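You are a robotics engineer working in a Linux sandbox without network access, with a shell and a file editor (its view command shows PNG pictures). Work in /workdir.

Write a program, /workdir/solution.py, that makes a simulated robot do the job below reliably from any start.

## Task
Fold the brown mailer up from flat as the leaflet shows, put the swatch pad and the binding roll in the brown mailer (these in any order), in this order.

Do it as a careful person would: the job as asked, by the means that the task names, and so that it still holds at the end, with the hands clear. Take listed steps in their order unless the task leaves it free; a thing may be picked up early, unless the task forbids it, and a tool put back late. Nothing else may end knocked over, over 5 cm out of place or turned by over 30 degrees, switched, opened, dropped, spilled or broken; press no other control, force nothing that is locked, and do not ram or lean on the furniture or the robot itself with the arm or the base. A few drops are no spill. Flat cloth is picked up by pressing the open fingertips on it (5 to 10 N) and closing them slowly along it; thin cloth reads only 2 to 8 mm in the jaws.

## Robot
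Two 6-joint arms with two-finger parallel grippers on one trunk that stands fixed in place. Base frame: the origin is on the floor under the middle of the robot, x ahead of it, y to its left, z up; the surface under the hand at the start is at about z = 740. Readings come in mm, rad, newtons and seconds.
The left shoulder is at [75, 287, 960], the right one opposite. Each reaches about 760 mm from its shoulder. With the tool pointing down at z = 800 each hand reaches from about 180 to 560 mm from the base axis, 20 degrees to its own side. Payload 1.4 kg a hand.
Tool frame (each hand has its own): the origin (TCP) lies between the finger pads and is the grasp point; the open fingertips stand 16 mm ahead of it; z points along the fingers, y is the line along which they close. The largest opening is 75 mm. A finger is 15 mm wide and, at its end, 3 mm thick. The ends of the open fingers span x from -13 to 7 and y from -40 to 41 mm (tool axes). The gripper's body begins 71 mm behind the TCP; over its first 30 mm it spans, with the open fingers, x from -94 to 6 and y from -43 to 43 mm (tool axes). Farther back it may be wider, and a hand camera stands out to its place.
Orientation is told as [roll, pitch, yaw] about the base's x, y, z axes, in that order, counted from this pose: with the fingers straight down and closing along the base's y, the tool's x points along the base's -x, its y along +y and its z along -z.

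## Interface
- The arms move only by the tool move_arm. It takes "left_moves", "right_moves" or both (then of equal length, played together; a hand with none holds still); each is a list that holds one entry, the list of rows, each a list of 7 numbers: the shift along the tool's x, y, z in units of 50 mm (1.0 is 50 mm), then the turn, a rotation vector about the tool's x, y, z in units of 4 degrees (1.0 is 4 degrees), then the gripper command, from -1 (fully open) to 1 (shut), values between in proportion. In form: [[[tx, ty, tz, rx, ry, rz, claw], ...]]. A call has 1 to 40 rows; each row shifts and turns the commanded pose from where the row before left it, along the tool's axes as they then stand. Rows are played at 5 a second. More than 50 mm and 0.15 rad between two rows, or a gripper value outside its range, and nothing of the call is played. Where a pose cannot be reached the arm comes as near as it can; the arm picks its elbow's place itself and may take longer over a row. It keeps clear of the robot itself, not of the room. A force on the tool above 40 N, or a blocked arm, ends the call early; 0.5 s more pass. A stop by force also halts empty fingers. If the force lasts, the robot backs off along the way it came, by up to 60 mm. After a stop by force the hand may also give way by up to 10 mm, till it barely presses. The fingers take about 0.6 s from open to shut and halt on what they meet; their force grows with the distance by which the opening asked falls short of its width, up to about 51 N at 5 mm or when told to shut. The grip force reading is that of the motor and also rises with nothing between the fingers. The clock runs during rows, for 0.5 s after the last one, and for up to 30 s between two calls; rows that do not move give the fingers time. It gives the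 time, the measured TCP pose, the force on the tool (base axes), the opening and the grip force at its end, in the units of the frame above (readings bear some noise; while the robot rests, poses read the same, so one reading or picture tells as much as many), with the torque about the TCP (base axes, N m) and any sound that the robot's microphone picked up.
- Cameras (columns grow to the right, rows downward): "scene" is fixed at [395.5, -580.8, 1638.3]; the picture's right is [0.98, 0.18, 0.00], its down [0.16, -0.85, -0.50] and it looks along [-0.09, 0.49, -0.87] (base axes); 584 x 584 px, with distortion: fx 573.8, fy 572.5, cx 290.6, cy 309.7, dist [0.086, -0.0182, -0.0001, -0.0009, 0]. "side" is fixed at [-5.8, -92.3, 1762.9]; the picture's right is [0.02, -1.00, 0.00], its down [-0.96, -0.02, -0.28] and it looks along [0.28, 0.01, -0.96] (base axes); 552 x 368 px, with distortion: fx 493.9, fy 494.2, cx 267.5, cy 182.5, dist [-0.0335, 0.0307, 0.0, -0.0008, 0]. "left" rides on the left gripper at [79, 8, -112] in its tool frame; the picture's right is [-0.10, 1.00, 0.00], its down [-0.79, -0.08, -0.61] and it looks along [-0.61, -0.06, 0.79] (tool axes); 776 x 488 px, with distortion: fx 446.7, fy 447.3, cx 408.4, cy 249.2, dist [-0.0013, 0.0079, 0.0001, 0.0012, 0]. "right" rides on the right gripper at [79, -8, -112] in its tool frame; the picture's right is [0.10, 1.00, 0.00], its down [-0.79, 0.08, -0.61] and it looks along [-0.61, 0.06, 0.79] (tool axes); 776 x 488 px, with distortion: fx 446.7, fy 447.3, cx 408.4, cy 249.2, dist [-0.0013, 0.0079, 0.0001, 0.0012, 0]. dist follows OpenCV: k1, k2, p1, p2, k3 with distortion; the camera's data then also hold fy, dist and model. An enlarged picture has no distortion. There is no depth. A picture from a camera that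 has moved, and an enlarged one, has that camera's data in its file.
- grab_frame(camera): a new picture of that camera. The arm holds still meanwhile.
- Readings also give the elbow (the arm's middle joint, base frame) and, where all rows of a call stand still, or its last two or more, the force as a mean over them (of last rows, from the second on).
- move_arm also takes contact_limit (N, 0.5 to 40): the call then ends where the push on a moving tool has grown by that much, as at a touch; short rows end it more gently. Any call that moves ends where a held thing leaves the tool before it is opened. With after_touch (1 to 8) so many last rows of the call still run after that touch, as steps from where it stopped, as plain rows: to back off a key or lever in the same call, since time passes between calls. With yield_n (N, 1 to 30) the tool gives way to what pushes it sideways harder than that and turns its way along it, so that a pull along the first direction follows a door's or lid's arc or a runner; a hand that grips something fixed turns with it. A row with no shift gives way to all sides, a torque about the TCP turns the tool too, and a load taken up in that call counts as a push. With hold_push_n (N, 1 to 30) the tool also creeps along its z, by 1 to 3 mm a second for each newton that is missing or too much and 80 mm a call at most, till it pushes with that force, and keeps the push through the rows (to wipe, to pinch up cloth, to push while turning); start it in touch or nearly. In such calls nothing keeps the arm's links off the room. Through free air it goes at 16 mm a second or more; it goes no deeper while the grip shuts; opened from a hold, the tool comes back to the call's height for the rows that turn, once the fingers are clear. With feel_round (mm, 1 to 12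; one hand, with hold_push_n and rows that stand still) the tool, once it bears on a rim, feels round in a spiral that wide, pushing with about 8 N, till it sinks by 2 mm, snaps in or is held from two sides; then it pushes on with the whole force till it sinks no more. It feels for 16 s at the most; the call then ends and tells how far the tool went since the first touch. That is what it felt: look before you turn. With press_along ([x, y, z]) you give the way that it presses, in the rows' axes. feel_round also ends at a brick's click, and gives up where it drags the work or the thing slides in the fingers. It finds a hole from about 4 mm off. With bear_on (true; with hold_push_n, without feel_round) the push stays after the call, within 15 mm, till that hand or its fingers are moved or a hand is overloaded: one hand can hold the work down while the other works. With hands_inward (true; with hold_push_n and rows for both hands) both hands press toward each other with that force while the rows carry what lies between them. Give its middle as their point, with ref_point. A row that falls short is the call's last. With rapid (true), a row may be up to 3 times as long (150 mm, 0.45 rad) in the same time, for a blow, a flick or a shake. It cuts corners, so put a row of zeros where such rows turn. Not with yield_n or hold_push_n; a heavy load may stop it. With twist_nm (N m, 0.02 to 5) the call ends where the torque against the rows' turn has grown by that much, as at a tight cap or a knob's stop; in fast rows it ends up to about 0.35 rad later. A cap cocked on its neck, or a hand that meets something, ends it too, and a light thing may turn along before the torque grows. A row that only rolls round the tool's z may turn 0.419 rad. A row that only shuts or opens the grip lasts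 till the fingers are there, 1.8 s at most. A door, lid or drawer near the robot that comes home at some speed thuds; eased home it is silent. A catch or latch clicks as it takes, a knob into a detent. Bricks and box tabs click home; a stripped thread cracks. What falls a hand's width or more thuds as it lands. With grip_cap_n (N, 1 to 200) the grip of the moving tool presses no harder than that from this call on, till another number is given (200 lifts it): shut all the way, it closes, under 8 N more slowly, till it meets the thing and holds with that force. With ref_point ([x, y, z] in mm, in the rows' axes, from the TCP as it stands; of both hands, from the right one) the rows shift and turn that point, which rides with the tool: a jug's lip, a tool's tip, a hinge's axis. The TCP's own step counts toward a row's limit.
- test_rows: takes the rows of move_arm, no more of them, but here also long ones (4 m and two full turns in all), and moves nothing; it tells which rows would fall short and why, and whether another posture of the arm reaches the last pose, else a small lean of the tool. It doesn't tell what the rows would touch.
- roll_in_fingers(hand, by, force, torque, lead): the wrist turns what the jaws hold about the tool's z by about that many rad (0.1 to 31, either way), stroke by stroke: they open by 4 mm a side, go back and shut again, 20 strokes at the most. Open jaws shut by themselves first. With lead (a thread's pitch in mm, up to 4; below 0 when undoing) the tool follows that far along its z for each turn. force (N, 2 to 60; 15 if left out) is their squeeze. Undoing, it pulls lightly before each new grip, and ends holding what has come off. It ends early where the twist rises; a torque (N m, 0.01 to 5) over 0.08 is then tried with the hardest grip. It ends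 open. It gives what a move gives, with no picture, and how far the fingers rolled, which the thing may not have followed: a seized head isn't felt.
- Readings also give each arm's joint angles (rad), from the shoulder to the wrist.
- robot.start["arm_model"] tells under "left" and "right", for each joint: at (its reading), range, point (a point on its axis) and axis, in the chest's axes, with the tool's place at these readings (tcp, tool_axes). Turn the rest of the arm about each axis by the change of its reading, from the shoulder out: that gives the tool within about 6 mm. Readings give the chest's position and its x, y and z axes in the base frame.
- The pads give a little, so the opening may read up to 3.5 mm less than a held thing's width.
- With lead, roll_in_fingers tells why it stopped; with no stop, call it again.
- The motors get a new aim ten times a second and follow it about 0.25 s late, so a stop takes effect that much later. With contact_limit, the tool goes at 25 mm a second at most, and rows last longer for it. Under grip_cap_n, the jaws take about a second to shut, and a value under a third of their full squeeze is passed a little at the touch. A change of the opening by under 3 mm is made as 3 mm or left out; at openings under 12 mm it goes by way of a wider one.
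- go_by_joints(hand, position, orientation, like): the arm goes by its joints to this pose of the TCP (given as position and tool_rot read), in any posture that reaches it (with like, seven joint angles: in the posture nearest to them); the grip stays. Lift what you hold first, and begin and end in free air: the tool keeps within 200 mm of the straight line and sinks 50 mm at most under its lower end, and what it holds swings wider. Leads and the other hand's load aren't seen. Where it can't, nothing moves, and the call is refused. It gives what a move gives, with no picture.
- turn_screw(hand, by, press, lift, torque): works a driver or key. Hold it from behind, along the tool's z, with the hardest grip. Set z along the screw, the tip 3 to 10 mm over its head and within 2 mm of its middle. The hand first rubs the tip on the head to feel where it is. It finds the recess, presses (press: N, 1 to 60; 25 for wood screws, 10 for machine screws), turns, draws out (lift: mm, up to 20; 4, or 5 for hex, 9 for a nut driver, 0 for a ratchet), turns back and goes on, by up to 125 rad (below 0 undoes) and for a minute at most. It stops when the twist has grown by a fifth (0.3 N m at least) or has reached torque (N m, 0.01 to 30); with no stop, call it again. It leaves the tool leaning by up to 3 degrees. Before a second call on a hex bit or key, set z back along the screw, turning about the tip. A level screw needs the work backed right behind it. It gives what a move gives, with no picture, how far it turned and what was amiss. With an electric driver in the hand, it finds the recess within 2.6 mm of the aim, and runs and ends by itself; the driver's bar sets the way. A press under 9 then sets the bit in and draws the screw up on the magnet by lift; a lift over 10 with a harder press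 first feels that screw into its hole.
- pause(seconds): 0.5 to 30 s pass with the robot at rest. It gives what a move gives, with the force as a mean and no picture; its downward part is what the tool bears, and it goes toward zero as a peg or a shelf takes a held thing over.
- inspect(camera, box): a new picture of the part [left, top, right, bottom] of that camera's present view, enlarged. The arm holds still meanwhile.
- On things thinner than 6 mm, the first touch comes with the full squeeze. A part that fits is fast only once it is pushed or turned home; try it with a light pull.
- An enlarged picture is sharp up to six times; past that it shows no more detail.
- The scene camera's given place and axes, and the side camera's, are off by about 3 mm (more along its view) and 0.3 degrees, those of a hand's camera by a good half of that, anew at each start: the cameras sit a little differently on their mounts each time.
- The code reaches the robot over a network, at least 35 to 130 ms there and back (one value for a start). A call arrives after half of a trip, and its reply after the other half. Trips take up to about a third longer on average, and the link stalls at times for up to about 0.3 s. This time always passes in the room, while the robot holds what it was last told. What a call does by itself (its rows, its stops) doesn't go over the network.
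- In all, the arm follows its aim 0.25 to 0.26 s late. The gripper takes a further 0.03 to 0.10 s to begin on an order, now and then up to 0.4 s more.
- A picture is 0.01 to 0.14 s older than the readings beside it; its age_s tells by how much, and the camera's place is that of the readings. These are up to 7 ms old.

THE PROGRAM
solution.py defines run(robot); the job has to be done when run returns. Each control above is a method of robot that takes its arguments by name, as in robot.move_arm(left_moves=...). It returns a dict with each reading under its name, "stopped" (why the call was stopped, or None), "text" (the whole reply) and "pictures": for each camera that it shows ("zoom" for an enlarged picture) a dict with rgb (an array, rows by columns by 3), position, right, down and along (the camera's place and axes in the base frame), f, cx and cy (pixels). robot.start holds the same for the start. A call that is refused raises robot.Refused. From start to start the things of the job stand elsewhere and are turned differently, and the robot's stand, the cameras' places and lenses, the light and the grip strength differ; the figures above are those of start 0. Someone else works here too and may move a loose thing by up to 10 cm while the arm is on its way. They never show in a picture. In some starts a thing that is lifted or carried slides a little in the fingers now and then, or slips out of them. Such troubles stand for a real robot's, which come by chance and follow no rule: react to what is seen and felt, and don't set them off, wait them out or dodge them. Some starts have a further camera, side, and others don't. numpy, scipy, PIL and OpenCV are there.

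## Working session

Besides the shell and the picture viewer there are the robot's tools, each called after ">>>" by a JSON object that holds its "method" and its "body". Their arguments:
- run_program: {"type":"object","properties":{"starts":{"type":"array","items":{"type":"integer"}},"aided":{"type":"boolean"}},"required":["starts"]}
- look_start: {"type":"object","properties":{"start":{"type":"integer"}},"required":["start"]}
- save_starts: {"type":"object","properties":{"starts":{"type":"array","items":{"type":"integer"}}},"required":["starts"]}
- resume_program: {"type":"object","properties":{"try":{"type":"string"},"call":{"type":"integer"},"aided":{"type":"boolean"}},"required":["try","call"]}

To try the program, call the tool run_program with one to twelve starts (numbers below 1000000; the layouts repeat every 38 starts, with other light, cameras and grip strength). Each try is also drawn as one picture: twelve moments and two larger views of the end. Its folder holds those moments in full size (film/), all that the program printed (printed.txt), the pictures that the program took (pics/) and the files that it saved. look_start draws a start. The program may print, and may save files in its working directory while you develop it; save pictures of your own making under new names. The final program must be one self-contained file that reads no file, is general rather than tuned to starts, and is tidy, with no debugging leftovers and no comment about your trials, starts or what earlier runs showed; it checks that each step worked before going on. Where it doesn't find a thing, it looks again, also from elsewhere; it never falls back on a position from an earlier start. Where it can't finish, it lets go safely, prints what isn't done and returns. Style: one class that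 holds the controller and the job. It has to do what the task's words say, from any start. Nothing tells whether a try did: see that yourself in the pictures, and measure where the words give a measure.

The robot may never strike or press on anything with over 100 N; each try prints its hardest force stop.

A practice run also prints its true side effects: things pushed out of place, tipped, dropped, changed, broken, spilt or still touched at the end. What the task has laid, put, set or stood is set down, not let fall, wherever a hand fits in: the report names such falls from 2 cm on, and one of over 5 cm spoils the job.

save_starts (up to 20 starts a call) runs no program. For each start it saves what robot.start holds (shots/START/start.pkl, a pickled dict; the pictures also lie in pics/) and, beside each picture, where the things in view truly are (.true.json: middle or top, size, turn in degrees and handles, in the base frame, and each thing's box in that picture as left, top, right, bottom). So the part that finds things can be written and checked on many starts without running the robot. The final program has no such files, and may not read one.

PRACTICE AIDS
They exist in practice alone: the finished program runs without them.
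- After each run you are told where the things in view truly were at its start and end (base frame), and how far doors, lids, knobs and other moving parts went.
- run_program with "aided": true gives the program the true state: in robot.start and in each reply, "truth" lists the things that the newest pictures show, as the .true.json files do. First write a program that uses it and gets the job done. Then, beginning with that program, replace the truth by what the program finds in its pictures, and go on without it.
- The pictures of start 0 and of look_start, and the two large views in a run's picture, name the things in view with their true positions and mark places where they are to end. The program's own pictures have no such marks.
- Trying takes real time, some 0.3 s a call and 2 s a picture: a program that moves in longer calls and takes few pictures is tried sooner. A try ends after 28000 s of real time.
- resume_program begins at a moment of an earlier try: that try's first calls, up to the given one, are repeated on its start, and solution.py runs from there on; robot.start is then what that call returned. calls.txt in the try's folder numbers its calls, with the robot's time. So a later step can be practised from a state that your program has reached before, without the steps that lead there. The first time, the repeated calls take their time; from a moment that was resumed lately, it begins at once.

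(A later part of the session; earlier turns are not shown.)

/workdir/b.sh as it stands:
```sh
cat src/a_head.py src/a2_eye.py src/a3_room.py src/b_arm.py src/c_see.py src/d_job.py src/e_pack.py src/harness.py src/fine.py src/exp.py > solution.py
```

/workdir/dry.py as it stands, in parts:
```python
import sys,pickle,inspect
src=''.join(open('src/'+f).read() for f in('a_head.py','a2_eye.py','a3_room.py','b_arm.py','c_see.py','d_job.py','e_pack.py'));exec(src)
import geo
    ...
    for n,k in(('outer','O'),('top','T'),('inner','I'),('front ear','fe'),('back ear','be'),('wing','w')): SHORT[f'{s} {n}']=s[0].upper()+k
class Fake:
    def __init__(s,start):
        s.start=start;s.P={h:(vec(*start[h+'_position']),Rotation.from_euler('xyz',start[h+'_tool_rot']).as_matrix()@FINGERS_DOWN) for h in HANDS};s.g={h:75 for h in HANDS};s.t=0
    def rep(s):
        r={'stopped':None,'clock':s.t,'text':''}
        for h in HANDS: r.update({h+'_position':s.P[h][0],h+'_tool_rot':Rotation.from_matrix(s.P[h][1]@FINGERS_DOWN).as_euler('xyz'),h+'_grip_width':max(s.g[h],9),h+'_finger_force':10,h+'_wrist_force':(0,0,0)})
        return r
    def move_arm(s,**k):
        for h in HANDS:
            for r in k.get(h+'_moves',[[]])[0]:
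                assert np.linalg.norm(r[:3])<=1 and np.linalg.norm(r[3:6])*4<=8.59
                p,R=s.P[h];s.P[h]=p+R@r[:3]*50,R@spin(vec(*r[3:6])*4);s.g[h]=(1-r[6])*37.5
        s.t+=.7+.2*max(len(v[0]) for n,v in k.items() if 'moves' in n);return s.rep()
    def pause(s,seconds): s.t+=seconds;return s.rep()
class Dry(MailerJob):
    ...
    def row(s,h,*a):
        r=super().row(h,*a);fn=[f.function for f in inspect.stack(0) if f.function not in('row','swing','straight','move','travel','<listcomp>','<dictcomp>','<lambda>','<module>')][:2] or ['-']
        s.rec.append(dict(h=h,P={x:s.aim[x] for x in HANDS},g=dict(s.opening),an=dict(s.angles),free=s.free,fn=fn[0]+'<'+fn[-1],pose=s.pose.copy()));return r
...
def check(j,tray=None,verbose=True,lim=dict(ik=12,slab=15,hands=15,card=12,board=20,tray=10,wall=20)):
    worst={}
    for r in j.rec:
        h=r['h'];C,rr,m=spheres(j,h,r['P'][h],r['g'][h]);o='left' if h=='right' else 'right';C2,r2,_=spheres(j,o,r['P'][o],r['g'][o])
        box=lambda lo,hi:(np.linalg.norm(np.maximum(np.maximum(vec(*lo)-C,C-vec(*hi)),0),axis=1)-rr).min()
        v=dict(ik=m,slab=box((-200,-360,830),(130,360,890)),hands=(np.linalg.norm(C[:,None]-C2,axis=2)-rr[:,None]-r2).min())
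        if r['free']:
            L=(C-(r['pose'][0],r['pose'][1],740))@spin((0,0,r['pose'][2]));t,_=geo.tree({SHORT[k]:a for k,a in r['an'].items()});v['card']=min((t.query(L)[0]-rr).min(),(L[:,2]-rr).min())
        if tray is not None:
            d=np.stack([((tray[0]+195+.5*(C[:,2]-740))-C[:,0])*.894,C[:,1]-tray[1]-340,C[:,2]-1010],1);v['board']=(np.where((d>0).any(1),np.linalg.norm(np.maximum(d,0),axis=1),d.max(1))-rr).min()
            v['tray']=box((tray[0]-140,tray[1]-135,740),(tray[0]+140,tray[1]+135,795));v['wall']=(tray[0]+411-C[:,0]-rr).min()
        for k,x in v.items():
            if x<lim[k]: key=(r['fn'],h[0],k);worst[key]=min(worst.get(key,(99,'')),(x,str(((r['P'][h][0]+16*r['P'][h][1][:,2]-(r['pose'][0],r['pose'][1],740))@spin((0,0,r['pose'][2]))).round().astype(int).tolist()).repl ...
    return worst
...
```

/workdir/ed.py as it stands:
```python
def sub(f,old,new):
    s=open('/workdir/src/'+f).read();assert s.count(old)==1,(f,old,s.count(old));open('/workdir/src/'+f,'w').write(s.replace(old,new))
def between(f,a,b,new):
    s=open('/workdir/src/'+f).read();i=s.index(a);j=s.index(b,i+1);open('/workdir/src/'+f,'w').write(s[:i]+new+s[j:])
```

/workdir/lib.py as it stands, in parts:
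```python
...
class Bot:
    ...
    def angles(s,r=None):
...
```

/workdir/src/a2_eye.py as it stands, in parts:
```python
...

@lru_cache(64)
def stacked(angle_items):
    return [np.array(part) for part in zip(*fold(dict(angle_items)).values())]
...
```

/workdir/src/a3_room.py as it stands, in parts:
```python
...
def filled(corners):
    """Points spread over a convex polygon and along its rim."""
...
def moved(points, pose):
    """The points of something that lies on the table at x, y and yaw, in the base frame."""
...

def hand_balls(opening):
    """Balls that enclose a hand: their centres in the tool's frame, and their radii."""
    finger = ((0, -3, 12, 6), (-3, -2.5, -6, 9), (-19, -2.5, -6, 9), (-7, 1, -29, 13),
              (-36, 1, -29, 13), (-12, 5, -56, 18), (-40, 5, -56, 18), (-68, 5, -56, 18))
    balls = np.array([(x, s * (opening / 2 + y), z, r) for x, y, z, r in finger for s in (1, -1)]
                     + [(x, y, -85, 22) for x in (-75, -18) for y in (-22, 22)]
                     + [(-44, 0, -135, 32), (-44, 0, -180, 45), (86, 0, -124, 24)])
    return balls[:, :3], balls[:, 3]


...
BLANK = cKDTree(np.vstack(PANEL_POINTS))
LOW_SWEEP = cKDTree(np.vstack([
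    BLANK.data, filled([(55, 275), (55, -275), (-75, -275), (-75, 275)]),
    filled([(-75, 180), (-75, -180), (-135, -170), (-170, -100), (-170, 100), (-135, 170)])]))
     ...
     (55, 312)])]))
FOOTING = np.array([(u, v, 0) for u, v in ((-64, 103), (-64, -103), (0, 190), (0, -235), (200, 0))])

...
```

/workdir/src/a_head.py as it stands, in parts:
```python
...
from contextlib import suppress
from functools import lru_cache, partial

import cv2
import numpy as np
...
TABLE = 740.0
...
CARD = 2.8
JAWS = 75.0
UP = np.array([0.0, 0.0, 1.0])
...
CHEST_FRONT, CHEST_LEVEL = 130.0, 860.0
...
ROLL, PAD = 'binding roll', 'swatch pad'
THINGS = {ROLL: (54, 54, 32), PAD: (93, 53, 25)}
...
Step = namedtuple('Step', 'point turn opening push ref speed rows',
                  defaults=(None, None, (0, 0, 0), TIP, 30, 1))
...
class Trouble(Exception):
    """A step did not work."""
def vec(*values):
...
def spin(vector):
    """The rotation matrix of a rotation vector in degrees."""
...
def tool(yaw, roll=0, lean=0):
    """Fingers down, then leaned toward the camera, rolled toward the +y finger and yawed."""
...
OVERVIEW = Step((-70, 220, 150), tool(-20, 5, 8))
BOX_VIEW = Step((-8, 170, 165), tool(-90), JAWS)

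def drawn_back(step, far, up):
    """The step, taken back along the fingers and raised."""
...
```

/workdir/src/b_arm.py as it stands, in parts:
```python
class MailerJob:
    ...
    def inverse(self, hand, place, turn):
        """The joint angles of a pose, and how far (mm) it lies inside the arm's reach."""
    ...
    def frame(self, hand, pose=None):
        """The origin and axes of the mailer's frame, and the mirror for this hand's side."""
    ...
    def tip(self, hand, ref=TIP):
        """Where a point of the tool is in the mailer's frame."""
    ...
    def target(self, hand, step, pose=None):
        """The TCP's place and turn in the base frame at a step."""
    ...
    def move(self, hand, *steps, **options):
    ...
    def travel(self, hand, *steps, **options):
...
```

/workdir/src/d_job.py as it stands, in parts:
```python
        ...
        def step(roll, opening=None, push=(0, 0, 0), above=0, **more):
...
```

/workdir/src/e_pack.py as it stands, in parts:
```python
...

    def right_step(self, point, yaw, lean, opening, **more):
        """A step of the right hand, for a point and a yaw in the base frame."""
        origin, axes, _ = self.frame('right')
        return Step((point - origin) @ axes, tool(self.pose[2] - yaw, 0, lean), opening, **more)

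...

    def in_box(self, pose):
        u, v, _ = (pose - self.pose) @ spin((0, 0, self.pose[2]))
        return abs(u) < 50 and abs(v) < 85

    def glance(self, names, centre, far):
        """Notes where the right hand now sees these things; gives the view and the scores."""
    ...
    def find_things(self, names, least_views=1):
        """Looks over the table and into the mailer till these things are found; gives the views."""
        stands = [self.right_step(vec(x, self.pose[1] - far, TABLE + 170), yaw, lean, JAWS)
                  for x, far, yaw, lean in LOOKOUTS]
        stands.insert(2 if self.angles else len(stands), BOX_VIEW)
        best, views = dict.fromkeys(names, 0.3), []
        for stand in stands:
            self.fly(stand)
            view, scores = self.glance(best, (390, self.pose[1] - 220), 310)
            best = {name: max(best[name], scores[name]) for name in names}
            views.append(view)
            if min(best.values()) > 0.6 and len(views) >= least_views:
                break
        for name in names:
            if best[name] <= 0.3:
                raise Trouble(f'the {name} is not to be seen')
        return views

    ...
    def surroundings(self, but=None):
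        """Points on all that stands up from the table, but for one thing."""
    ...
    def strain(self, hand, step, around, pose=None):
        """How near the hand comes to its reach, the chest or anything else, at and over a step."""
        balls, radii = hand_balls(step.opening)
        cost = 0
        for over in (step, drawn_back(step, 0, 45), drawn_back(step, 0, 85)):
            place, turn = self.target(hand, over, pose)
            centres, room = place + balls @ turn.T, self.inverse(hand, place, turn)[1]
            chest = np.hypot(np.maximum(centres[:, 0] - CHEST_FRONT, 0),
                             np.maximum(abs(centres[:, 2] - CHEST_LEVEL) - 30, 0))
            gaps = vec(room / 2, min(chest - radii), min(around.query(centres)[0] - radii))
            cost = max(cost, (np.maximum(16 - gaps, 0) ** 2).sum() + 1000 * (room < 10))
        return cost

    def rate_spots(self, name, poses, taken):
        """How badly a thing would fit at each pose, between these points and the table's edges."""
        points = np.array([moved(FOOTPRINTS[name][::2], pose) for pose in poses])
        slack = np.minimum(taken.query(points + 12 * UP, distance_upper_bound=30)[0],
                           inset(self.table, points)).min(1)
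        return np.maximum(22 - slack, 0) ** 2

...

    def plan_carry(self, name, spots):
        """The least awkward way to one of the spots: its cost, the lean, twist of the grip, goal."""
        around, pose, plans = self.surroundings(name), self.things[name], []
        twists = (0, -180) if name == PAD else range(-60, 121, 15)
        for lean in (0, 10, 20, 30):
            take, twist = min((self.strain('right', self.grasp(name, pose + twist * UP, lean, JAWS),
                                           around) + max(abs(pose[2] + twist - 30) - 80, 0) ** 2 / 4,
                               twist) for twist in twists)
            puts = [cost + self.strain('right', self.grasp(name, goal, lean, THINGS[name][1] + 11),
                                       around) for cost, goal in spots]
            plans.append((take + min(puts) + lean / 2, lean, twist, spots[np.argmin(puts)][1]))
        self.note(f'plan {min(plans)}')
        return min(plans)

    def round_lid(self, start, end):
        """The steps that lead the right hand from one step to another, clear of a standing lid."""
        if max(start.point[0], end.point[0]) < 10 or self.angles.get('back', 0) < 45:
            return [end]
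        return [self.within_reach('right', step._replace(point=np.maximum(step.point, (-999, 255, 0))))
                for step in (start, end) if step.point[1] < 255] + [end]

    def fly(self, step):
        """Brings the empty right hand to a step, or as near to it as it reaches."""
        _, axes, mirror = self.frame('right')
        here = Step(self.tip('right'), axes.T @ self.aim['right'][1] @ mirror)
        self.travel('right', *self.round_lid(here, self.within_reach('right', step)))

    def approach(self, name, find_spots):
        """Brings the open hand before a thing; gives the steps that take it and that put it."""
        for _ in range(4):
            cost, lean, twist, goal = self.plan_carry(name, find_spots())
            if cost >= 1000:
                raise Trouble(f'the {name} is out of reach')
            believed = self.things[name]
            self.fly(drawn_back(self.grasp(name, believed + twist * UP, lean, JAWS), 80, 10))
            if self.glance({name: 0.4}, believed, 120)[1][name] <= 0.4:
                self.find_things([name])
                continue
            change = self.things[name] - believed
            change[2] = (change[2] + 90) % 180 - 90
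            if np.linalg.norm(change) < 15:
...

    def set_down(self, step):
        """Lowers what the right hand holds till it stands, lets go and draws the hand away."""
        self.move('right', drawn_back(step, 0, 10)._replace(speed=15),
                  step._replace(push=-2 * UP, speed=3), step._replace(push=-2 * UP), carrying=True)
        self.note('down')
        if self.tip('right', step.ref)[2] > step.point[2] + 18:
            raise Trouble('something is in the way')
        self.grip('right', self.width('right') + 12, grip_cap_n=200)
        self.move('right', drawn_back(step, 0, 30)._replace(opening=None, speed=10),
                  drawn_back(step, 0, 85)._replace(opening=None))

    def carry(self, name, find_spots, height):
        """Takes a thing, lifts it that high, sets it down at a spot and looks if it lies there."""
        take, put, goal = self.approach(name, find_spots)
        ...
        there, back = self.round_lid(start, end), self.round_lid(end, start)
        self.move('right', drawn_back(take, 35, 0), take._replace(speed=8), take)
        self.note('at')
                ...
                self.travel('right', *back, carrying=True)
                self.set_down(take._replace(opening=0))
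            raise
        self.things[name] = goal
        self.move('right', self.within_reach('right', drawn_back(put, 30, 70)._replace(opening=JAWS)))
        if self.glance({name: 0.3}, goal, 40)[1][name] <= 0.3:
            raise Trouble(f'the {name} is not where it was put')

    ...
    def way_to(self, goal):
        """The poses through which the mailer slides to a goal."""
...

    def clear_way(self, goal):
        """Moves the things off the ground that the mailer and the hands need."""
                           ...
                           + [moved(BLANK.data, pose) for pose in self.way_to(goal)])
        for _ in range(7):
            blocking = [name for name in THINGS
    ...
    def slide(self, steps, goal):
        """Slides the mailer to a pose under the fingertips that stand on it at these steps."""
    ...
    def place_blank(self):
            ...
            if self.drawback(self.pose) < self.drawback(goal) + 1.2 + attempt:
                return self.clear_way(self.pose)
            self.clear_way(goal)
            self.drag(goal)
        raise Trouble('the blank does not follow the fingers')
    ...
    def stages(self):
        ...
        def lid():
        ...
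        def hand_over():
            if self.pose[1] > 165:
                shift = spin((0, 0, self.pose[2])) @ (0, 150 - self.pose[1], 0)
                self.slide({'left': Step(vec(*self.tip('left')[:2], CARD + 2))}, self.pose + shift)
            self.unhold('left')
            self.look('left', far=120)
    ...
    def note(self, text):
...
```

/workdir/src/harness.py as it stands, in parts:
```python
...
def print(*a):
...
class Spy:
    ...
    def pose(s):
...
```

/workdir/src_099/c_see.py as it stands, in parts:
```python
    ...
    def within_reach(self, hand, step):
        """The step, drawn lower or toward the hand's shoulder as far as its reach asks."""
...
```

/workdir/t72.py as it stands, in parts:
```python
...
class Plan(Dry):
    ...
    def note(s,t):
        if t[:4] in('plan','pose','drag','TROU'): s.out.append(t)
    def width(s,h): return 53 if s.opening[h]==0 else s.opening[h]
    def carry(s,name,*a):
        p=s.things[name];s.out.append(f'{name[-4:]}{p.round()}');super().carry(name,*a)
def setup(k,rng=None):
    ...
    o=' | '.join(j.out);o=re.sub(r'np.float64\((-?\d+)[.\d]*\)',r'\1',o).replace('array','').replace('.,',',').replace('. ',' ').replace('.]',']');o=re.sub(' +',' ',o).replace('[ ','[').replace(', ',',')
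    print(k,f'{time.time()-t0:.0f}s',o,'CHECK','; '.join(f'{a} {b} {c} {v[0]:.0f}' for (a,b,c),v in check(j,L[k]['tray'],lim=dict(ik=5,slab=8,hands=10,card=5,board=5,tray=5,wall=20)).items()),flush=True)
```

```bash
cd /workdir; python3 - <<'E'
from ed import *
between('e_pack.py',"        balls, radii = hand_balls(step.opening)","    def rate_spots",'''        balls, radii = hand_balls(step.opening)
        place, turn = self.target(hand, step, pose)
        room = min(self.inverse(hand, place + up * UP, turn)[1] for up in (0, 85))
        centres = place + balls @ turn.T + np.multiply.outer((0, 30, 60, 85), [UP])
        chest = np.hypot(np.maximum(centres[..., 0] - CHEST_FRONT, 0),
                         np.maximum(abs(centres[..., 2] - CHEST_LEVEL) - 30, 0))
        near = around.query(centres, distance_upper_bound=62)[0]
        gaps = vec(room / 2, (chest - radii).min(), (near - radii).min())
        return (np.maximum(16 - gaps, 0) ** 2).sum() + 1000 * (room < 10)

''')
sub('a3_room.py',"def hand_balls(","@lru_cache\ndef hand_balls(")
sub('e_pack.py',"for lean in (0, 10, 20, 30):","for lean in (0, 12, 21, 29, 36):")
sub('e_pack.py','''            if self.pose[1] > 165:
                shift = spin((0, 0, self.pose[2])) @ (0, 150 - self.pose[1], 0)
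                self.slide({'left': Step(vec(*self.tip('left')[:2], CARD + 2))}, self.pose + shift)
''','''            if self.pose[1] > 130:
                self.slide({'left': Step(vec(*self.tip('left')[:2], CARD + 2))},
                           vec(self.pose[0], 115, self.pose[2]))
''')
sub('a_head.py',"BOX_VIEW = Step((-8, 170, 165)","BOX_VIEW = Step((-20, 185, 165)")
s=open('t72.py').read().replace("f'{a} {b} {c} {v[0]:.0f}'","f'{a} {b} {c} {v[0]:.0f}{v[1]}'").replace("if t[:4] in('plan','pose','drag','TROU'): s.out.append(t)","if t[:4] in('plan','TROU') or t[:4]=='pose' and not any(o[:4]=='pose' for o in s.out): s.out.append(t)")
s=s.replace("box=","box=").replace("print(k,f'{time","print(k,f'{t1:.0f}+{time")
open('t72.py','w').write(s)
s=open('dry.py').read().replace("inspect.stack(0)","frames()").replace("class Fake:","""def frames():
    f=sys._getframe(1)
    while f: yield type('F',(),{'function':f.f_code.co_name});f=f.f_back
class Fake:""").replace("tray[1]-135,740),(tray[0]+140,tray[1]+135,795)","tray[1]-135,740),(tray[0]+125,tray[1]+118,795)")
open('dry.py','w').write(s)
E
(timeout 560 python3 t72.py "range(0,19)" > o1.txt & timeout 560 python3 t72.py "range(19,38)" >o2.txt; wait); cat o1.txt o2.txt | sed -E 's/\(\[/[/g; s/\]\)\)/]/g; s/plan \(/>/g; s/ \| >/>/g'
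```

```text
0 13+15s pose [264 113 -7] 42.0 goal [374 155 3] 3.7 | roll[259 -192 0]>64,29,60,[368,165,78] | pad[365 -191 107]>38,21,0,[373,83,3] CHECK fly<approach r card -11[37,-88,104]F; carry<carry r card -4[5,-105,93]F
1 10+12s pose [464 191 23] 13.3 goal [406 175 12] 0.4 | roll[468 -134 0]>47,36,-30,[394,155,42] | pad[602 -92 32]>80,36,0,[410,83,12] CHECK 
2 11+13s pose [390 191 -22] 43.5 goal [398 185 12] 0.8 | roll[303 -205 0]>47,36,-45,[386,155,42] | pad[408 -158 127]>75,21,-180,[403,75,12] CHECK carry<carry r card 3[2,-94,92]F
3 10+12s pose [420 154 12] 1.7 goal [406 195 12] 0.4 | roll[319 -153 0]>47,36,-45,[394,155,42] | pad[478 -136 47]>73,21,0,[411,75,12] CHECK fly<approach r card 1[11,-48,102]F; carry<carry r card -1[15,-113,93]F
4 10+12s pose [436 159 5] 3.9 goal [406 195 12] 0.5 | roll[261 -79 0]>47,36,60,[394,155,42] | pad[369 -126 169]>73,21,-180,[411,75,12] CHECK 
6 10+12s pose [307 126 6] 15.9 goal [390 205 9] 1.2 | roll[327 -151 0]>47,36,-45,[380,156,39] | pad[514 -92 66]>142,29,0,[392,83,9] CHECK 
7 12+14s pose [434 243 45] 232.7 goal [406 235 15] 3.4 | pad[412 -35 139]>119,21,-180,[532,-71,0] | roll[292 -22 0]>47,36,45,[392,155,45] | pad[532 -71 0]>131,21,0,[413,76,15] CHECK set_down<carry r tray 2[-151,-293,16]M; fly<approach r slab 1[-182,-124,85]F; carry<carry r tray -3[74,-212,13]M; carry<carry r card -0[14,-113,92]F
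9 9+11s pose [453 128 35] 172.6 goal [406 165 12] 0.5 | roll[350 -105 0]>47,36,-45,[394,155,42] | pad[482 -185 123]>85,21,-180,[411,75,12] CHECK fly<approach r card -4[16,-105,94]F; carry<carry r card -1[15,-113,93]F
11 12+14s pose [285 270 -3] 37.1 goal [390 235 9] 3.4 | pad[414 10 32]>210,12,0,[486,-74,0] | roll[278 -19 0]>47,36,45,[380,156,39] | pad[486 -74 0]>295,29,0,[392,83,9] CHECK fly<approach r slab -13[-166,-140,85]F; carry<carry r slab -4[-155,-132,62]M; carry<carry r tray -5[66,-202,13]M
12 11+13s pose [407 208 -9] 17.8 goal [414 195 12] 1.7 | roll[503 -10 0]>46,21,15,[503,-118,90] | roll[503 -118 90]>73,29,-15,[396,154,72] | pad[334 -90 162]>79,36,-180,[424,84,12] CHECK carry<carry r card -8[22,-73,97]F; fly<approach r slab -5[-158,-163,82]F; carry<carry r slab 8[-146,-169,59]M
15 11+13s pose [401 201 -27] 59.1 goal [406 175 12] 1.6 | pad[448 -61 120]>60,0,-180,[484,-157,0] | roll[345 -84 0]>47,36,-45,[394,155,42] | pad[484 -157 0]>150,21,0,[411,75,12] CHECK carry<carry r card -1[15,-113,93]F
16 12+13s pose [325 179 -7] 22.9 goal [398 195 9] 1.7 | pad[448 -40 0]>87,12,0,[520,-112,30] | roll[338 -111 0]>74,29,60,[383,155,69] | pad[520 -112 30]>73,21,0,[401,75,9] CHECK fly<approach r card -9[15,-83,113]F; carry<carry r card -2[16,-113,94]F
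17 11+13s pose [307 242 -8] 32.1 goal [406 195 9] 1.8 | pad[428 17 171]>70,12,-180,[260,-79,90] | roll[340 -98 0]>48,36,-45,[396,156,39] | pad[260 -79 90]>73,21,0,[409,75,9] CHECK 
19 13+15s pose [344 91 23] 15.6 goal [398 145 9] 0.3 | roll[295 -209 0]>47,36,-45,[388,156,39] | pad[493 -185 88]>73,21,0,[401,75,9] CHECK fly<approach r slab 4[-177,-270,85]F; carry<carry r card -2[16,-113,94]F
20 11+13s pose [426 260 20] 8.9 goal [398 225 12] 2.4 | roll[428 -23 0]>54,0,-30,[344,-83,60] | roll[344 -83 60]>60,29,30,[380,154,72] | pad[574 -34 54]>187,29,0,[408,84,12] CHECK fly<approach r card -10[13,-83,112]F
21 12+14s pose [375 282 25] 13.8 goal [398 235 9] 3.0 | roll[444 -37 0]>41,0,105,[324,-73,120] | roll[324 -73 120]>73,29,-15,[383,155,69] | pad[553 -21 82]>732,36,0,[406,84,9] CHECK fly<approach r card -9[15,-83,113]F; carry<carry r tray -9[133,-154,7]M
22 4+6s pose [412 184 6] 1.1 goal [406 175 9] 0.2 | roll[433 -139 0]>47,36,-45,[405,156,36] | pad[564 -143 28]>76,21,0,[413,75,6] CHECK hold<hold l card 1[9,103,125]F; park<review r card -5[7,-130,135]F; carry<carry r card -3[17,-112,94]F
23 11+13s pose [436 136 -20] 37.2 goal [406 145 9] 1.4 | roll[480 -109 0]>20,0,-45,[492,-169,120] | roll[492 -169 120]>56,29,-15,[391,155,69] | pad[355 -170 156]>68,29,-180,[414,84,9] CHECK carry<carry r card -10[24,-73,99]F
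24 11+13s pose [385 244 -18] 39.2 goal [398 185 9] 1.6 | pad[462 -73 7]>40,21,0,[546,-97,60] | roll[313 -58 0]>47,36,-30,[388,156,39] | pad[546 -97 60]>74,21,0,[401,75,9] CHECK fly<approach r slab -9[-144,-131,85]F; carry<carry r slab 2[-134,-139,62]M; carry<carry r card -2[16,-113,94]F
26 13+15s pose [389 250 -12] 27.9 goal [390 205 9] 2.1 | roll[305 -24 0]>5,0,-45,[293,-36,90] | pad[423 -47 168]>65,0,-180,[231,-95,120] | roll[293 -36 90]>47,36,-45,[380,156,39] | pad[231 -95 120]>98,21,0,[393,75,9] CHECK fly<approach r slab 2[-154,-159,85]F
28 11+13s pose [342 189 25] 92.3 goal [374 165 3] 4.7 | pad[400 -65 21]>38,12,0,[424,-161,0] | roll[240 -64 0]>46,29,60,[368,165,78] | pad[424 -161 0]>46,21,0,[373,83,3] CHECK fly<approach r slab 6[-162,-201,90]F; carry<carry r slab 2[-156,-192,65]M; fly<approach r card -10[18,-18,109]F; carry<carry r tray 2[38,-278,6]M; carry<carry r card -5[19,-106,96]F
30 10+12s pose [376 54 16] 6.0 goal [398 95 9] 0.2 | roll[516 -200 0]>46,29,-45,[387,144,84] | pad[343 -251 157]>163,36,-180,[406,64,9] CHECK carry<carry r card -11[30,-70,97]F; fly<approach r card 4[-5,-9,115]F
31 11+13s pose [422 -22 20] 161.8 goal [406 95 9] 0.5 | pad[375 -246 21]>8,0,0,[351,-246,0] | roll[254 -223 0]>66,29,60,[395,144,84] | pad[351 -246 0]>96,21,0,[408,63,9] CHECK fly<approach r card -9[6,-66,120]F
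32 11+13s pose [431 223 8] 4.7 goal [398 185 9] 1.4 | pad[384 -93 140]>60,29,-180,[300,-93,90] | roll[534 -68 0]>80,29,-15,[383,155,69] | pad[300 -93 90]>72,29,0,[406,84,9] CHECK fly<approach r card -8[74,-188,90]F; carry<carry r card -9[25,-73,99]F
33 11+13s pose [336 229 26] 16.5 goal [406 195 12] 1.7 | pad[467 -79 25]>46,21,0,[527,-115,0] | roll[314 -44 0]>47,36,-15,[394,155,42] | pad[527 -115 0]>98,21,0,[411,75,12] CHECK fly<approach r slab -24[-161,-117,85]F; carry<carry r slab -15[-149,-123,62]M; carry<carry r tray -0[73,-251,6]M; carry<carry r card -1[15,-113,93]F
34 10+12s pose [424 209 36] 34.2 goal [406 205 12] 1.7 | roll[424 -36 0]>28,0,-45,[436,-120,-60] | roll[436 -120 -60]>47,36,30,[394,155,42] | pad[333 -49 100]>83,29,0,[410,83,12] CHECK 
35 9+10s pose [397 164 -20] 37.7 goal [414 205 12] 1.0 | roll[378 -111 0]>47,36,-45,[402,155,42] | pad[499 -118 7]>73,21,0,[419,75,12] CHECK carry<carry r card -1[15,-113,93]F
36 10+12s pose [214 140 11] 57.6 goal [374 125 3] 4.5 | pad[375 -80 116]>49,0,0,[387,-200,0] | roll[256 -136 0]>47,29,60,[368,175,78] | pad[387 -200 0]>55,21,0,[373,93,3] CHECK fly<approach r card -10[21,-28,113]F; carry<carry r card -11[27,-106,97]F
37 9+11s pose [415 170 19] 98.0 goal [390 205 9] 1.0 | roll[300 -123 0]>47,36,-45,[380,156,39] | pad[465 -104 13]>73,21,0,[393,75,9] CHECK carry<carry r card -2[16,-113,94]F
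```

```bash
cd /workdir; python3 - <<'E'
from ed import *
between('e_pack.py',"    def right_step","    def in_box",'''    def right_step(self, point, yaw, roll, lean, opening, **more):
        """A step of the right hand, for a point and a yaw in the base frame."""
        origin, axes, _ = self.frame('right')
        return Step((point - origin) @ axes, tool(self.pose[2] - yaw, roll, lean), opening, **more)

    def grasp(self, name, pose, lean, twist=0, roll=0, slack=12):
        """The step at which the open fingers of the right hand stand round a thing at a pose."""
        _, width, height = THINGS[name]
        level = TABLE + height / 2 + 1 + CARD * self.in_box(pose) + abs(roll) / 2
        return self.right_step(vec(*pose[:2], level), pose[2] + twist, roll, lean, width + slack,
                               ref=(0, 0, 8))

''')
sub('e_pack.py',"TABLE + 170), yaw, lean, JAWS)","TABLE + 170), yaw, 0, lean, JAWS)")
between('e_pack.py',"    def plan_carry","    def set_down",'''    def plan_carry(self, name, spots):
        """The least awkward way to one of the spots: the hand's lean, its grip and the goal."""
        around, pose, plans = self.surroundings(name), self.things[name], []
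        grips = list(product((0, -180), (0, -12, 12), (21, 13)) if name == PAD
                     else product(range(-60, 121, 15), [0], (21, 13)))
        for lean in (0, 12, 21, 29, 36):
            takes = [self.strain('right', self.grasp(name, pose, lean, twist, roll, slack), around)
                     + max(abs(pose[2] + twist - 30) - 80, 0) ** 2 / 4 + 5 * (abs(roll) + 21 - slack)
                     for twist, roll, slack in grips]
            puts = [cost + self.strain('right', self.grasp(name, goal, lean), around)
                    for cost, goal in spots]
            plans.append((min(takes) + min(puts) + lean, lean, grips[np.argmin(takes)],
                          spots[np.argmin(puts)][1]))
        cost, *plan = min(plans)
        self.note(f'plan {cost:.0f} {plan}')
        if cost >= 1000:
            raise Trouble(f'the {name} is out of reach')
        return plan

    def round_lid(self, start, end):
        """The steps that lead the right hand from one step to another, clear of a standing lid."""
        def aside(step):
            u, v, z = step.point
            return self.within_reach('right', step._replace(point=vec(u - 12 * (u < 20), 240, z)))

        if self.angles.get('back', 0) < 45:
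            return [end]
        return [aside(step) for step in (start, end)
                if step.point[1] < 240 and step.point[0] > -60] + [end]

    def fly(self, step):
        """Brings the empty right hand to a step, or as near to it as it reaches."""
        _, axes, mirror = self.frame('right')
        here = Step(self.tip('right'), axes.T @ self.aim['right'][1] @ mirror)
        self.travel('right', *self.round_lid(here, self.within_reach('right', step)))

    def approach(self, name, find_spots):
        """Brings the open hand over a thing; gives the steps that take and put it, and the goal."""
        for _ in range(4):
            lean, grip, goal = self.plan_carry(name, find_spots())
            believed = self.things[name]
            self.fly(drawn_back(self.grasp(name, believed, min(lean, 15), grip[0], 0, 21), 80, 10))
            if self.glance({name: 0.4}, believed, 120)[1][name] <= 0.4:
                self.find_things([name])
                continue
            change = self.things[name] - believed
            change[2] = (change[2] + 90) % 180 - 90 if name == PAD else 0
            if np.linalg.norm(change) < 15:
                pose = vec(*self.things[name][:2], believed[2] + change[2])
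                return self.grasp(name, pose, lean, *grip), self.grasp(name, goal, lean), goal
        raise Trouble(f'the hand does not get over the {name}')

''')
sub('e_pack.py',"self.move('right', drawn_back(take, 35, 0), take._replace(speed=8), take)","self.move('right', drawn_back(take, 0, 40), take._replace(speed=8), take)")
sub('e_pack.py','''        self.things[name] = goal
        self.move('right', self.within_reach('right', drawn_back(put, 30, 70)._replace(opening=JAWS)))
''','''        self.things[name] = goal * (1, 1, name == PAD)
        self.move('right', self.within_reach('right', drawn_back(put, 60, 40)))
''')
sub('e_pack.py',"        self.move('right', drawn_back(step, 0, 10)._replace(speed=15),\n","        step = step._replace(opening=None)\n        self.move('right', drawn_back(step, 0, 10)._replace(speed=15),\n")
sub('e_pack.py','''drawn_back(step, 0, 30)._replace(opening=None, speed=10),
                  drawn_back(step, 0, 85)._replace(opening=None))''','''drawn_back(step, 0, 30)._replace(speed=10), drawn_back(step, 0, 75))''')
sub('e_pack.py',"self.set_down(take._replace(opening=0))","self.set_down(take)")
sub('a_head.py',"from functools import lru_cache, partial\n","from functools import lru_cache, partial\nfrom itertools import product\n")
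s=open('t72.py').read().replace("s.out.append(f'{name[-4:]}{p.round()}')","s.out.append(f'{name[-4:-3]}{p.round()}')")
open('t72.py','w').write(s)
E
(timeout 560 python3 t72.py "range(0,19)" > o1.txt & timeout 560 python3 t72.py "range(19,38)" >o2.txt; wait); cat o1.txt o2.txt | sed -E 's/\(\[/[/g; s/\]\)\]/]/g; s/plan />/g; s/ \| >/>/g; s/ [0-9]+\+[0-9]+s pose [^g]*goal//; s/<[a-z_]* r//g'
```

```text
0 [374 155 3] 3.7 | r[259 -192 0]>84 [29,(60,0,21),[368,165,78] | [365 -191 107]>49 [21,(0,0,21),[373,83,3] CHECK carry card -10[29,-98,104]F; fly card -6[15,-96,113]F
1 [406 175 12] 0.4 | r[468 -134 0]>70 [36,(-30,0,21),[394,155,42] | [602 -92 32]>104 [36,(0,0,21),[416,84,12] CHECK 
2 [398 185 12] 0.8 | r[303 -205 0]>70 [36,(-45,0,21),[386,155,42] | [408 -158 127]>93 [21,(-180,0,21),[403,75,12] CHECK carry card 4[8,-81,93]F
3 [406 195 12] 0.4 | r[319 -153 0]>70 [36,(-45,0,21),[394,155,42] | [478 -136 47]>91 [21,(0,0,21),[411,75,12] CHECK carry card 4[8,-81,93]F
4 [406 195 12] 0.5 | r[261 -79 0]>70 [36,(60,0,21),[394,155,42] | [369 -126 169]>91 [21,(-180,0,21),[411,75,12] CHECK carry card 4[8,-81,93]F
6 [390 205 9] 1.2 | r[327 -151 0]>70 [36,(-45,0,21),[380,156,39] | [514 -92 66]>155 [29,(0,0,21),[398,84,9] CHECK 
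7 [406 235 15] 3.4 | [412 -35 139]>133 [21,(-180,0,21),[532,-71,0] | r[292 -22 0]>70 [36,(45,0,21),[392,155,45] | [532 -71 0]>141 [21,(0,0,21),[411,83,15] CHECK set_down tray 2[-151,-293,16]M; carry tray -1[76,-213,6]M; carry card 1[11,-103,93]F
9 [406 165 12] 0.5 | r[350 -105 0]>70 [36,(-45,0,21),[394,155,42] | [482 -185 123]>103 [21,(-180,0,21),[411,75,12] CHECK carry card 4[8,-81,93]F
11 [390 235 9] 3.4 | [414 10 32]>216 [12,(0,0,21),[486,-74,0] | r[278 -19 0]>70 [29,(45,0,21),[379,164,84] | [486 -74 0]>205 [29,(0,0,13),[398,84,9] CHECK carry card -8[26,-62,100]F; fly card -4[12,-97,109]F; carry tray -4[69,-202,7]M
12 [414 195 12] 1.7 | r[503 -10 0]>57 [21,(15,0,21),[503,-118,90] | r[503 -118 0]>92 [29,(75,0,21),[396,154,72] | [334 -90 162]>99 [36,(-180,0,21),[424,84,12] CHECK carry card -3[17,-83,99]F
15 [406 175 12] 1.6 | [448 -61 120]>60 [0,(0,0,21),[484,-157,0] | r[345 -84 0]>70 [36,(-45,0,21),[394,155,42] | [484 -157 0]>156 [21,(0,-12,21),[411,75,12] CHECK carry card 4[8,-81,93]F
16 [398 195 9] 1.7 | [448 -40 0]>93 [12,(0,0,21),[520,-112,30] | r[338 -111 0]>92 [29,(60,0,21),[383,155,69] | [520 -112 30]>89 [21,(0,0,21),[400,83,9] CHECK carry card -5[19,-83,100]F
17 [406 195 9] 1.8 | [428 17 171]>76 [12,(-180,0,21),[260,-79,90] | r[340 -98 0]>71 [36,(-45,0,21),[396,156,39] | [260 -79 90]>91 [21,(0,0,21),[409,75,9] CHECK carry card 3[11,-121,95]F
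19 [398 145 9] 0.3 | r[295 -209 0]>70 [36,(-45,0,21),[388,156,39] | [493 -185 88]>91 [21,(0,0,21),[401,75,9] CHECK carry card 3[11,-122,95]F
20 [398 225 12] 2.4 | r[428 -23 0]>55 [0,(-30,0,21),[344,-83,60] | r[344 -83 0]>70 [36,(-45,0,21),[386,155,42] | [574 -34 54]>218 [29,(0,0,21),[408,84,12] CHECK 
21 [398 235 9] 3.0 | r[444 -37 0]>42 [0,(105,0,21),[324,-73,120] | r[324 -73 0]>70 [36,(-45,0,21),[388,156,39] | [553 -21 82]>560 [21,(0,-12,13),[401,75,9] CHECK carry tray 2[-100,-178,11]M; carry card 3[11,-122,95]F
22 [406 175 9] 0.2 | r[433 -139 0]>70 [36,(-45,0,21),[405,156,36] | [564 -143 28]>93 [21,(0,0,21),[413,75,6] CHECK hold<hold l card 1[9,103,125]F; park card -5[7,-130,135]F; carry card 2[12,-121,95]F
23 [406 145 9] 1.4 | r[480 -109 0]>20 [0,(-45,0,21),[492,-169,120] | r[492 -169 0]>70 [36,(-45,0,21),[396,156,39] | [355 -170 156]>91 [21,(-180,0,21),[409,75,9] CHECK carry card 3[11,-121,95]F
24 [398 185 9] 1.6 | [462 -73 7]>51 [21,(0,0,21),[546,-97,60] | r[313 -58 0]>70 [36,(-30,0,21),[388,156,39] | [546 -97 60]>91 [21,(0,0,21),[401,75,9] CHECK carry card 3[11,-122,95]F
26 [390 205 9] 2.1 | r[305 -24 0]>6 [0,(-45,0,21),[293,-36,90] | [423 -47 168]>66 [0,(-180,0,21),[231,-95,120] | r[293 -36 0]>70 [29,(30,0,21),[379,164,84] | [231 -95 120]>74 [21,(0,0,21),[392,83,9] CHECK carry card -8[26,-62,100]F; fly card -4[12,-97,109]F
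28 [374 165 3] 4.7 | [400 -65 21]>45 [12,(0,0,21),[424,-161,0] | r[240 -64 0]>67 [29,(60,0,21),[368,165,78] | [424 -161 0]>55 [21,(0,0,21),[373,83,3] CHECK carry card -10[29,-98,104]F; fly card -6[15,-96,113]F; carry tray 2[38,-278,6]M
30 [398 95 9] 0.2 | r[516 -200 0]>67 [29,(-45,0,21),[387,144,84] | [343 -251 157]>111 [21,(-180,-12,21),[400,63,9] CHECK carry card -7[24,-102,99]F; fly card -3[11,-98,108]F
31 [406 95 9] 0.5 | [375 -246 21]>8 [0,(0,0,21),[351,-246,0] | r[254 -223 0]>87 [29,(60,0,21),[395,144,84] | [351 -246 0]>100 [21,(0,0,13),[408,63,9] CHECK carry card -7[24,-102,99]F; fly card -2[11,-98,108]F
32 [398 185 9] 1.4 | [384 -93 140]>73 [29,(-180,0,21),[300,-93,90] | r[534 -68 0]>99 [29,(-15,0,21),[383,155,69] | [300 -93 90]>89 [21,(0,0,21),[400,83,9] CHECK carry card -5[19,-83,100]F
33 [406 195 12] 1.7 | [467 -79 25]>59 [21,(0,0,21),[527,-115,0] | r[314 -44 0]>70 [36,(-15,0,21),[394,155,42] | [527 -115 0]>113 [21,(0,0,21),[411,75,12] CHECK carry tray -0[73,-251,6]M; carry card 4[8,-81,93]F
34 [406 205 12] 1.7 | r[424 -36 0]>28 [0,(-45,0,21),[436,-120,-60] | r[436 -120 -0]>70 [36,(-30,0,21),[394,155,42] | [333 -49 100]>99 [29,(0,0,21),[416,84,12] CHECK 
35 [414 205 12] 1.0 | r[378 -111 0]>70 [36,(-45,0,21),[402,155,42] | [499 -118 7]>91 [21,(0,0,21),[419,75,12] CHECK carry card 4[8,-81,93]F
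36 [374 125 3] 4.5 | [375 -80 116]>49 [0,(0,0,21),[387,-200,0] | r[256 -136 0]>67 [29,(60,0,21),[368,175,78] | [387 -200 0]>64 [21,(0,0,21),[373,93,3] CHECK carry card -11[30,-96,105]F; fly card -7[15,-94,113]F
37 [390 205 9] 1.0 | r[300 -123 0]>70 [29,(-45,0,21),[379,164,84] | [465 -104 13]>49 [21,(0,0,21),[392,83,9] CHECK carry card -8[26,-62,100]F; fly card -4[12,-97,109]F
```

```bash
cd /workdir; python3 - <<'E'
from ed import *
between('e_pack.py',"        def aside(step):","    def fly(",'''        def aside(step):
            u, v, z = step.point
            return [self.within_reach('right', step._replace(point=vec(u - 12 * (u < 20), out, z)))
                    for out in np.arange(v + 60, 280, 60) if u > -60]

        if self.angles.get('back', 0) < 45:
            return [end]
        return [*aside(start), *aside(end)[::-1], end]

''')
between('e_pack.py',"    def clear_way","        for _ in range(7):",'''    def clear_way(self, *areas):
        """Moves the things off these areas of the table."""
        needed = np.vstack(areas)
''')
sub('e_pack.py',"                return self.clear_way(self.pose)\n            self.clear_way(goal)\n","                return self.clear_way(moved(LOW_SWEEP.data, self.pose))\n            self.clear_way(moved(LOW_SWEEP.data, goal),\n                           *(moved(BLANK.data, pose) for pose in self.way_to(goal)))\n")
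sub('e_pack.py',"            self.clear_way(self.pose)\n","            self.clear_way(moved(LOW_SWEEP.data, self.pose))\n")
sub('e_pack.py','''                self.slide({'left': Step(vec(*self.tip('left')[:2], CARD + 2))},
                           vec(self.pose[0], 115, self.pose[2]))
''','''                goal = vec(self.pose[0], 115, self.pose[2])
                self.clear_way(moved(PACKING_ROOM, goal))
                self.fly(Step((-70, 330, 150), OVERVIEW.turn))
                self.slide({'left': Step(vec(*self.tip('left')[:2], CARD + 2))}, goal)
''')
sub('a3_room.py',"FOOTING =","PACKING_ROOM = filled([(-90, 100), (-90, -130), (40, -130), (110, -185), (300, -185), (300, 100)])\nFOOTING =")
E
sh b.sh; (timeout 560 python3 t72.py "[0,7,11,22]" > o1.txt & timeout 560 python3 t72.py "[20,21,36,32]" >o2.txt; wait); cat o1.txt o2.txt | sed -E 's/\(\[/[/g; s/\]\)\]/]/g; s/plan />/g; s/ \| >/>/g; s/ [0-9]+\+[0-9]+s pose [^g]*goal//; s/<[a-z_]* r//g'
```

```text
0 [374 155 3] 3.7 | r[259 -192 0]>84 [29,(60,0,21),[368,165,78] | [365 -191 107]>49 [21,(0,0,21),[373,83,3] CHECK 
7 [406 235 15] 3.4 | [412 -35 139]>133 [21,(-180,0,21),[532,-71,0] | r[292 -22 0]>70 [36,(45,0,21),[392,155,45] | [532 -71 0]>141 [21,(0,0,21),[411,83,15] CHECK set_down tray 2[-151,-293,16]M; carry tray -1[76,-213,6]M
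11 [390 235 9] 3.4 | [414 10 32]>216 [12,(0,0,21),[486,-74,0] | [486 -74 0]>67 [12,(0,0,21),[474,-74,-30] | r[278 -19 0]>70 [29,(45,0,21),[379,164,84] | [474 -74 -30]>253 [12,(0,0,13),[387,74,99] CHECK set_down tray 1[36,-319,16]M; fly card -2[42,-190,94]F; carry tray -5[55,-201,6]M
22 [406 175 9] 0.2 | r[433 -139 0]>70 [36,(-45,0,21),[405,156,36] | [564 -143 28]>93 [21,(0,0,21),[413,75,6] CHECK hold<hold l card 1[9,103,125]F
20 [398 225 12] 2.4 | r[428 -23 0]>55 [0,(-30,0,21),[344,-83,60] | [574 -34 54]>411 [29,(0,-12,21),[478,-58,-30] | [478 -58 -30]>337 [36,(0,0,21),[478,-58,-30] | [478 -58 -30]>337 [36,(0,0,21),[478,-58,-30] | [478 -58 -30]>337 [36,(0,0,21),[478,-58,-30] | [478 -58 -30]>337 [36,(0,0,21),[478,-58,-30] | [478 -58 -30]>337 [36,(0,0,21),[478,-58,-30] | [478 -58 -30]>337 [36,(0,0,21),[478,-58,-30] | EXC the swatch pad stays in the way CHECK 
21 [398 235 9] 3.0 | r[444 -37 0]>42 [0,(105,0,21),[324,-73,120] | [553 -21 82]>291 [21,(0,-12,21),[433,-57,0] | r[324 -73 0]>70 [36,(-45,0,21),[388,156,39] | [433 -57 0]>149 [29,(0,0,21),[406,84,9] CHECK carry tray 2[-100,-178,11]M
36 [374 125 3] 4.5 | [375 -80 116]>49 [0,(0,0,21),[387,-200,0] | r[256 -136 0]>67 [29,(60,0,21),[368,175,78] | [387 -200 0]>64 [21,(0,0,21),[373,93,3] CHECK 
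32 [398 185 9] 1.4 | [384 -93 140]>73 [29,(-180,0,21),[300,-93,90] | r[534 -68 0]>32 [21,(0,0,21),[510,-92,0] | r[510 -92 0]>85 [29,(-30,0,21),[383,155,69] | [300 -93 90]>89 [21,(0,0,21),[400,83,9] CHECK 
```

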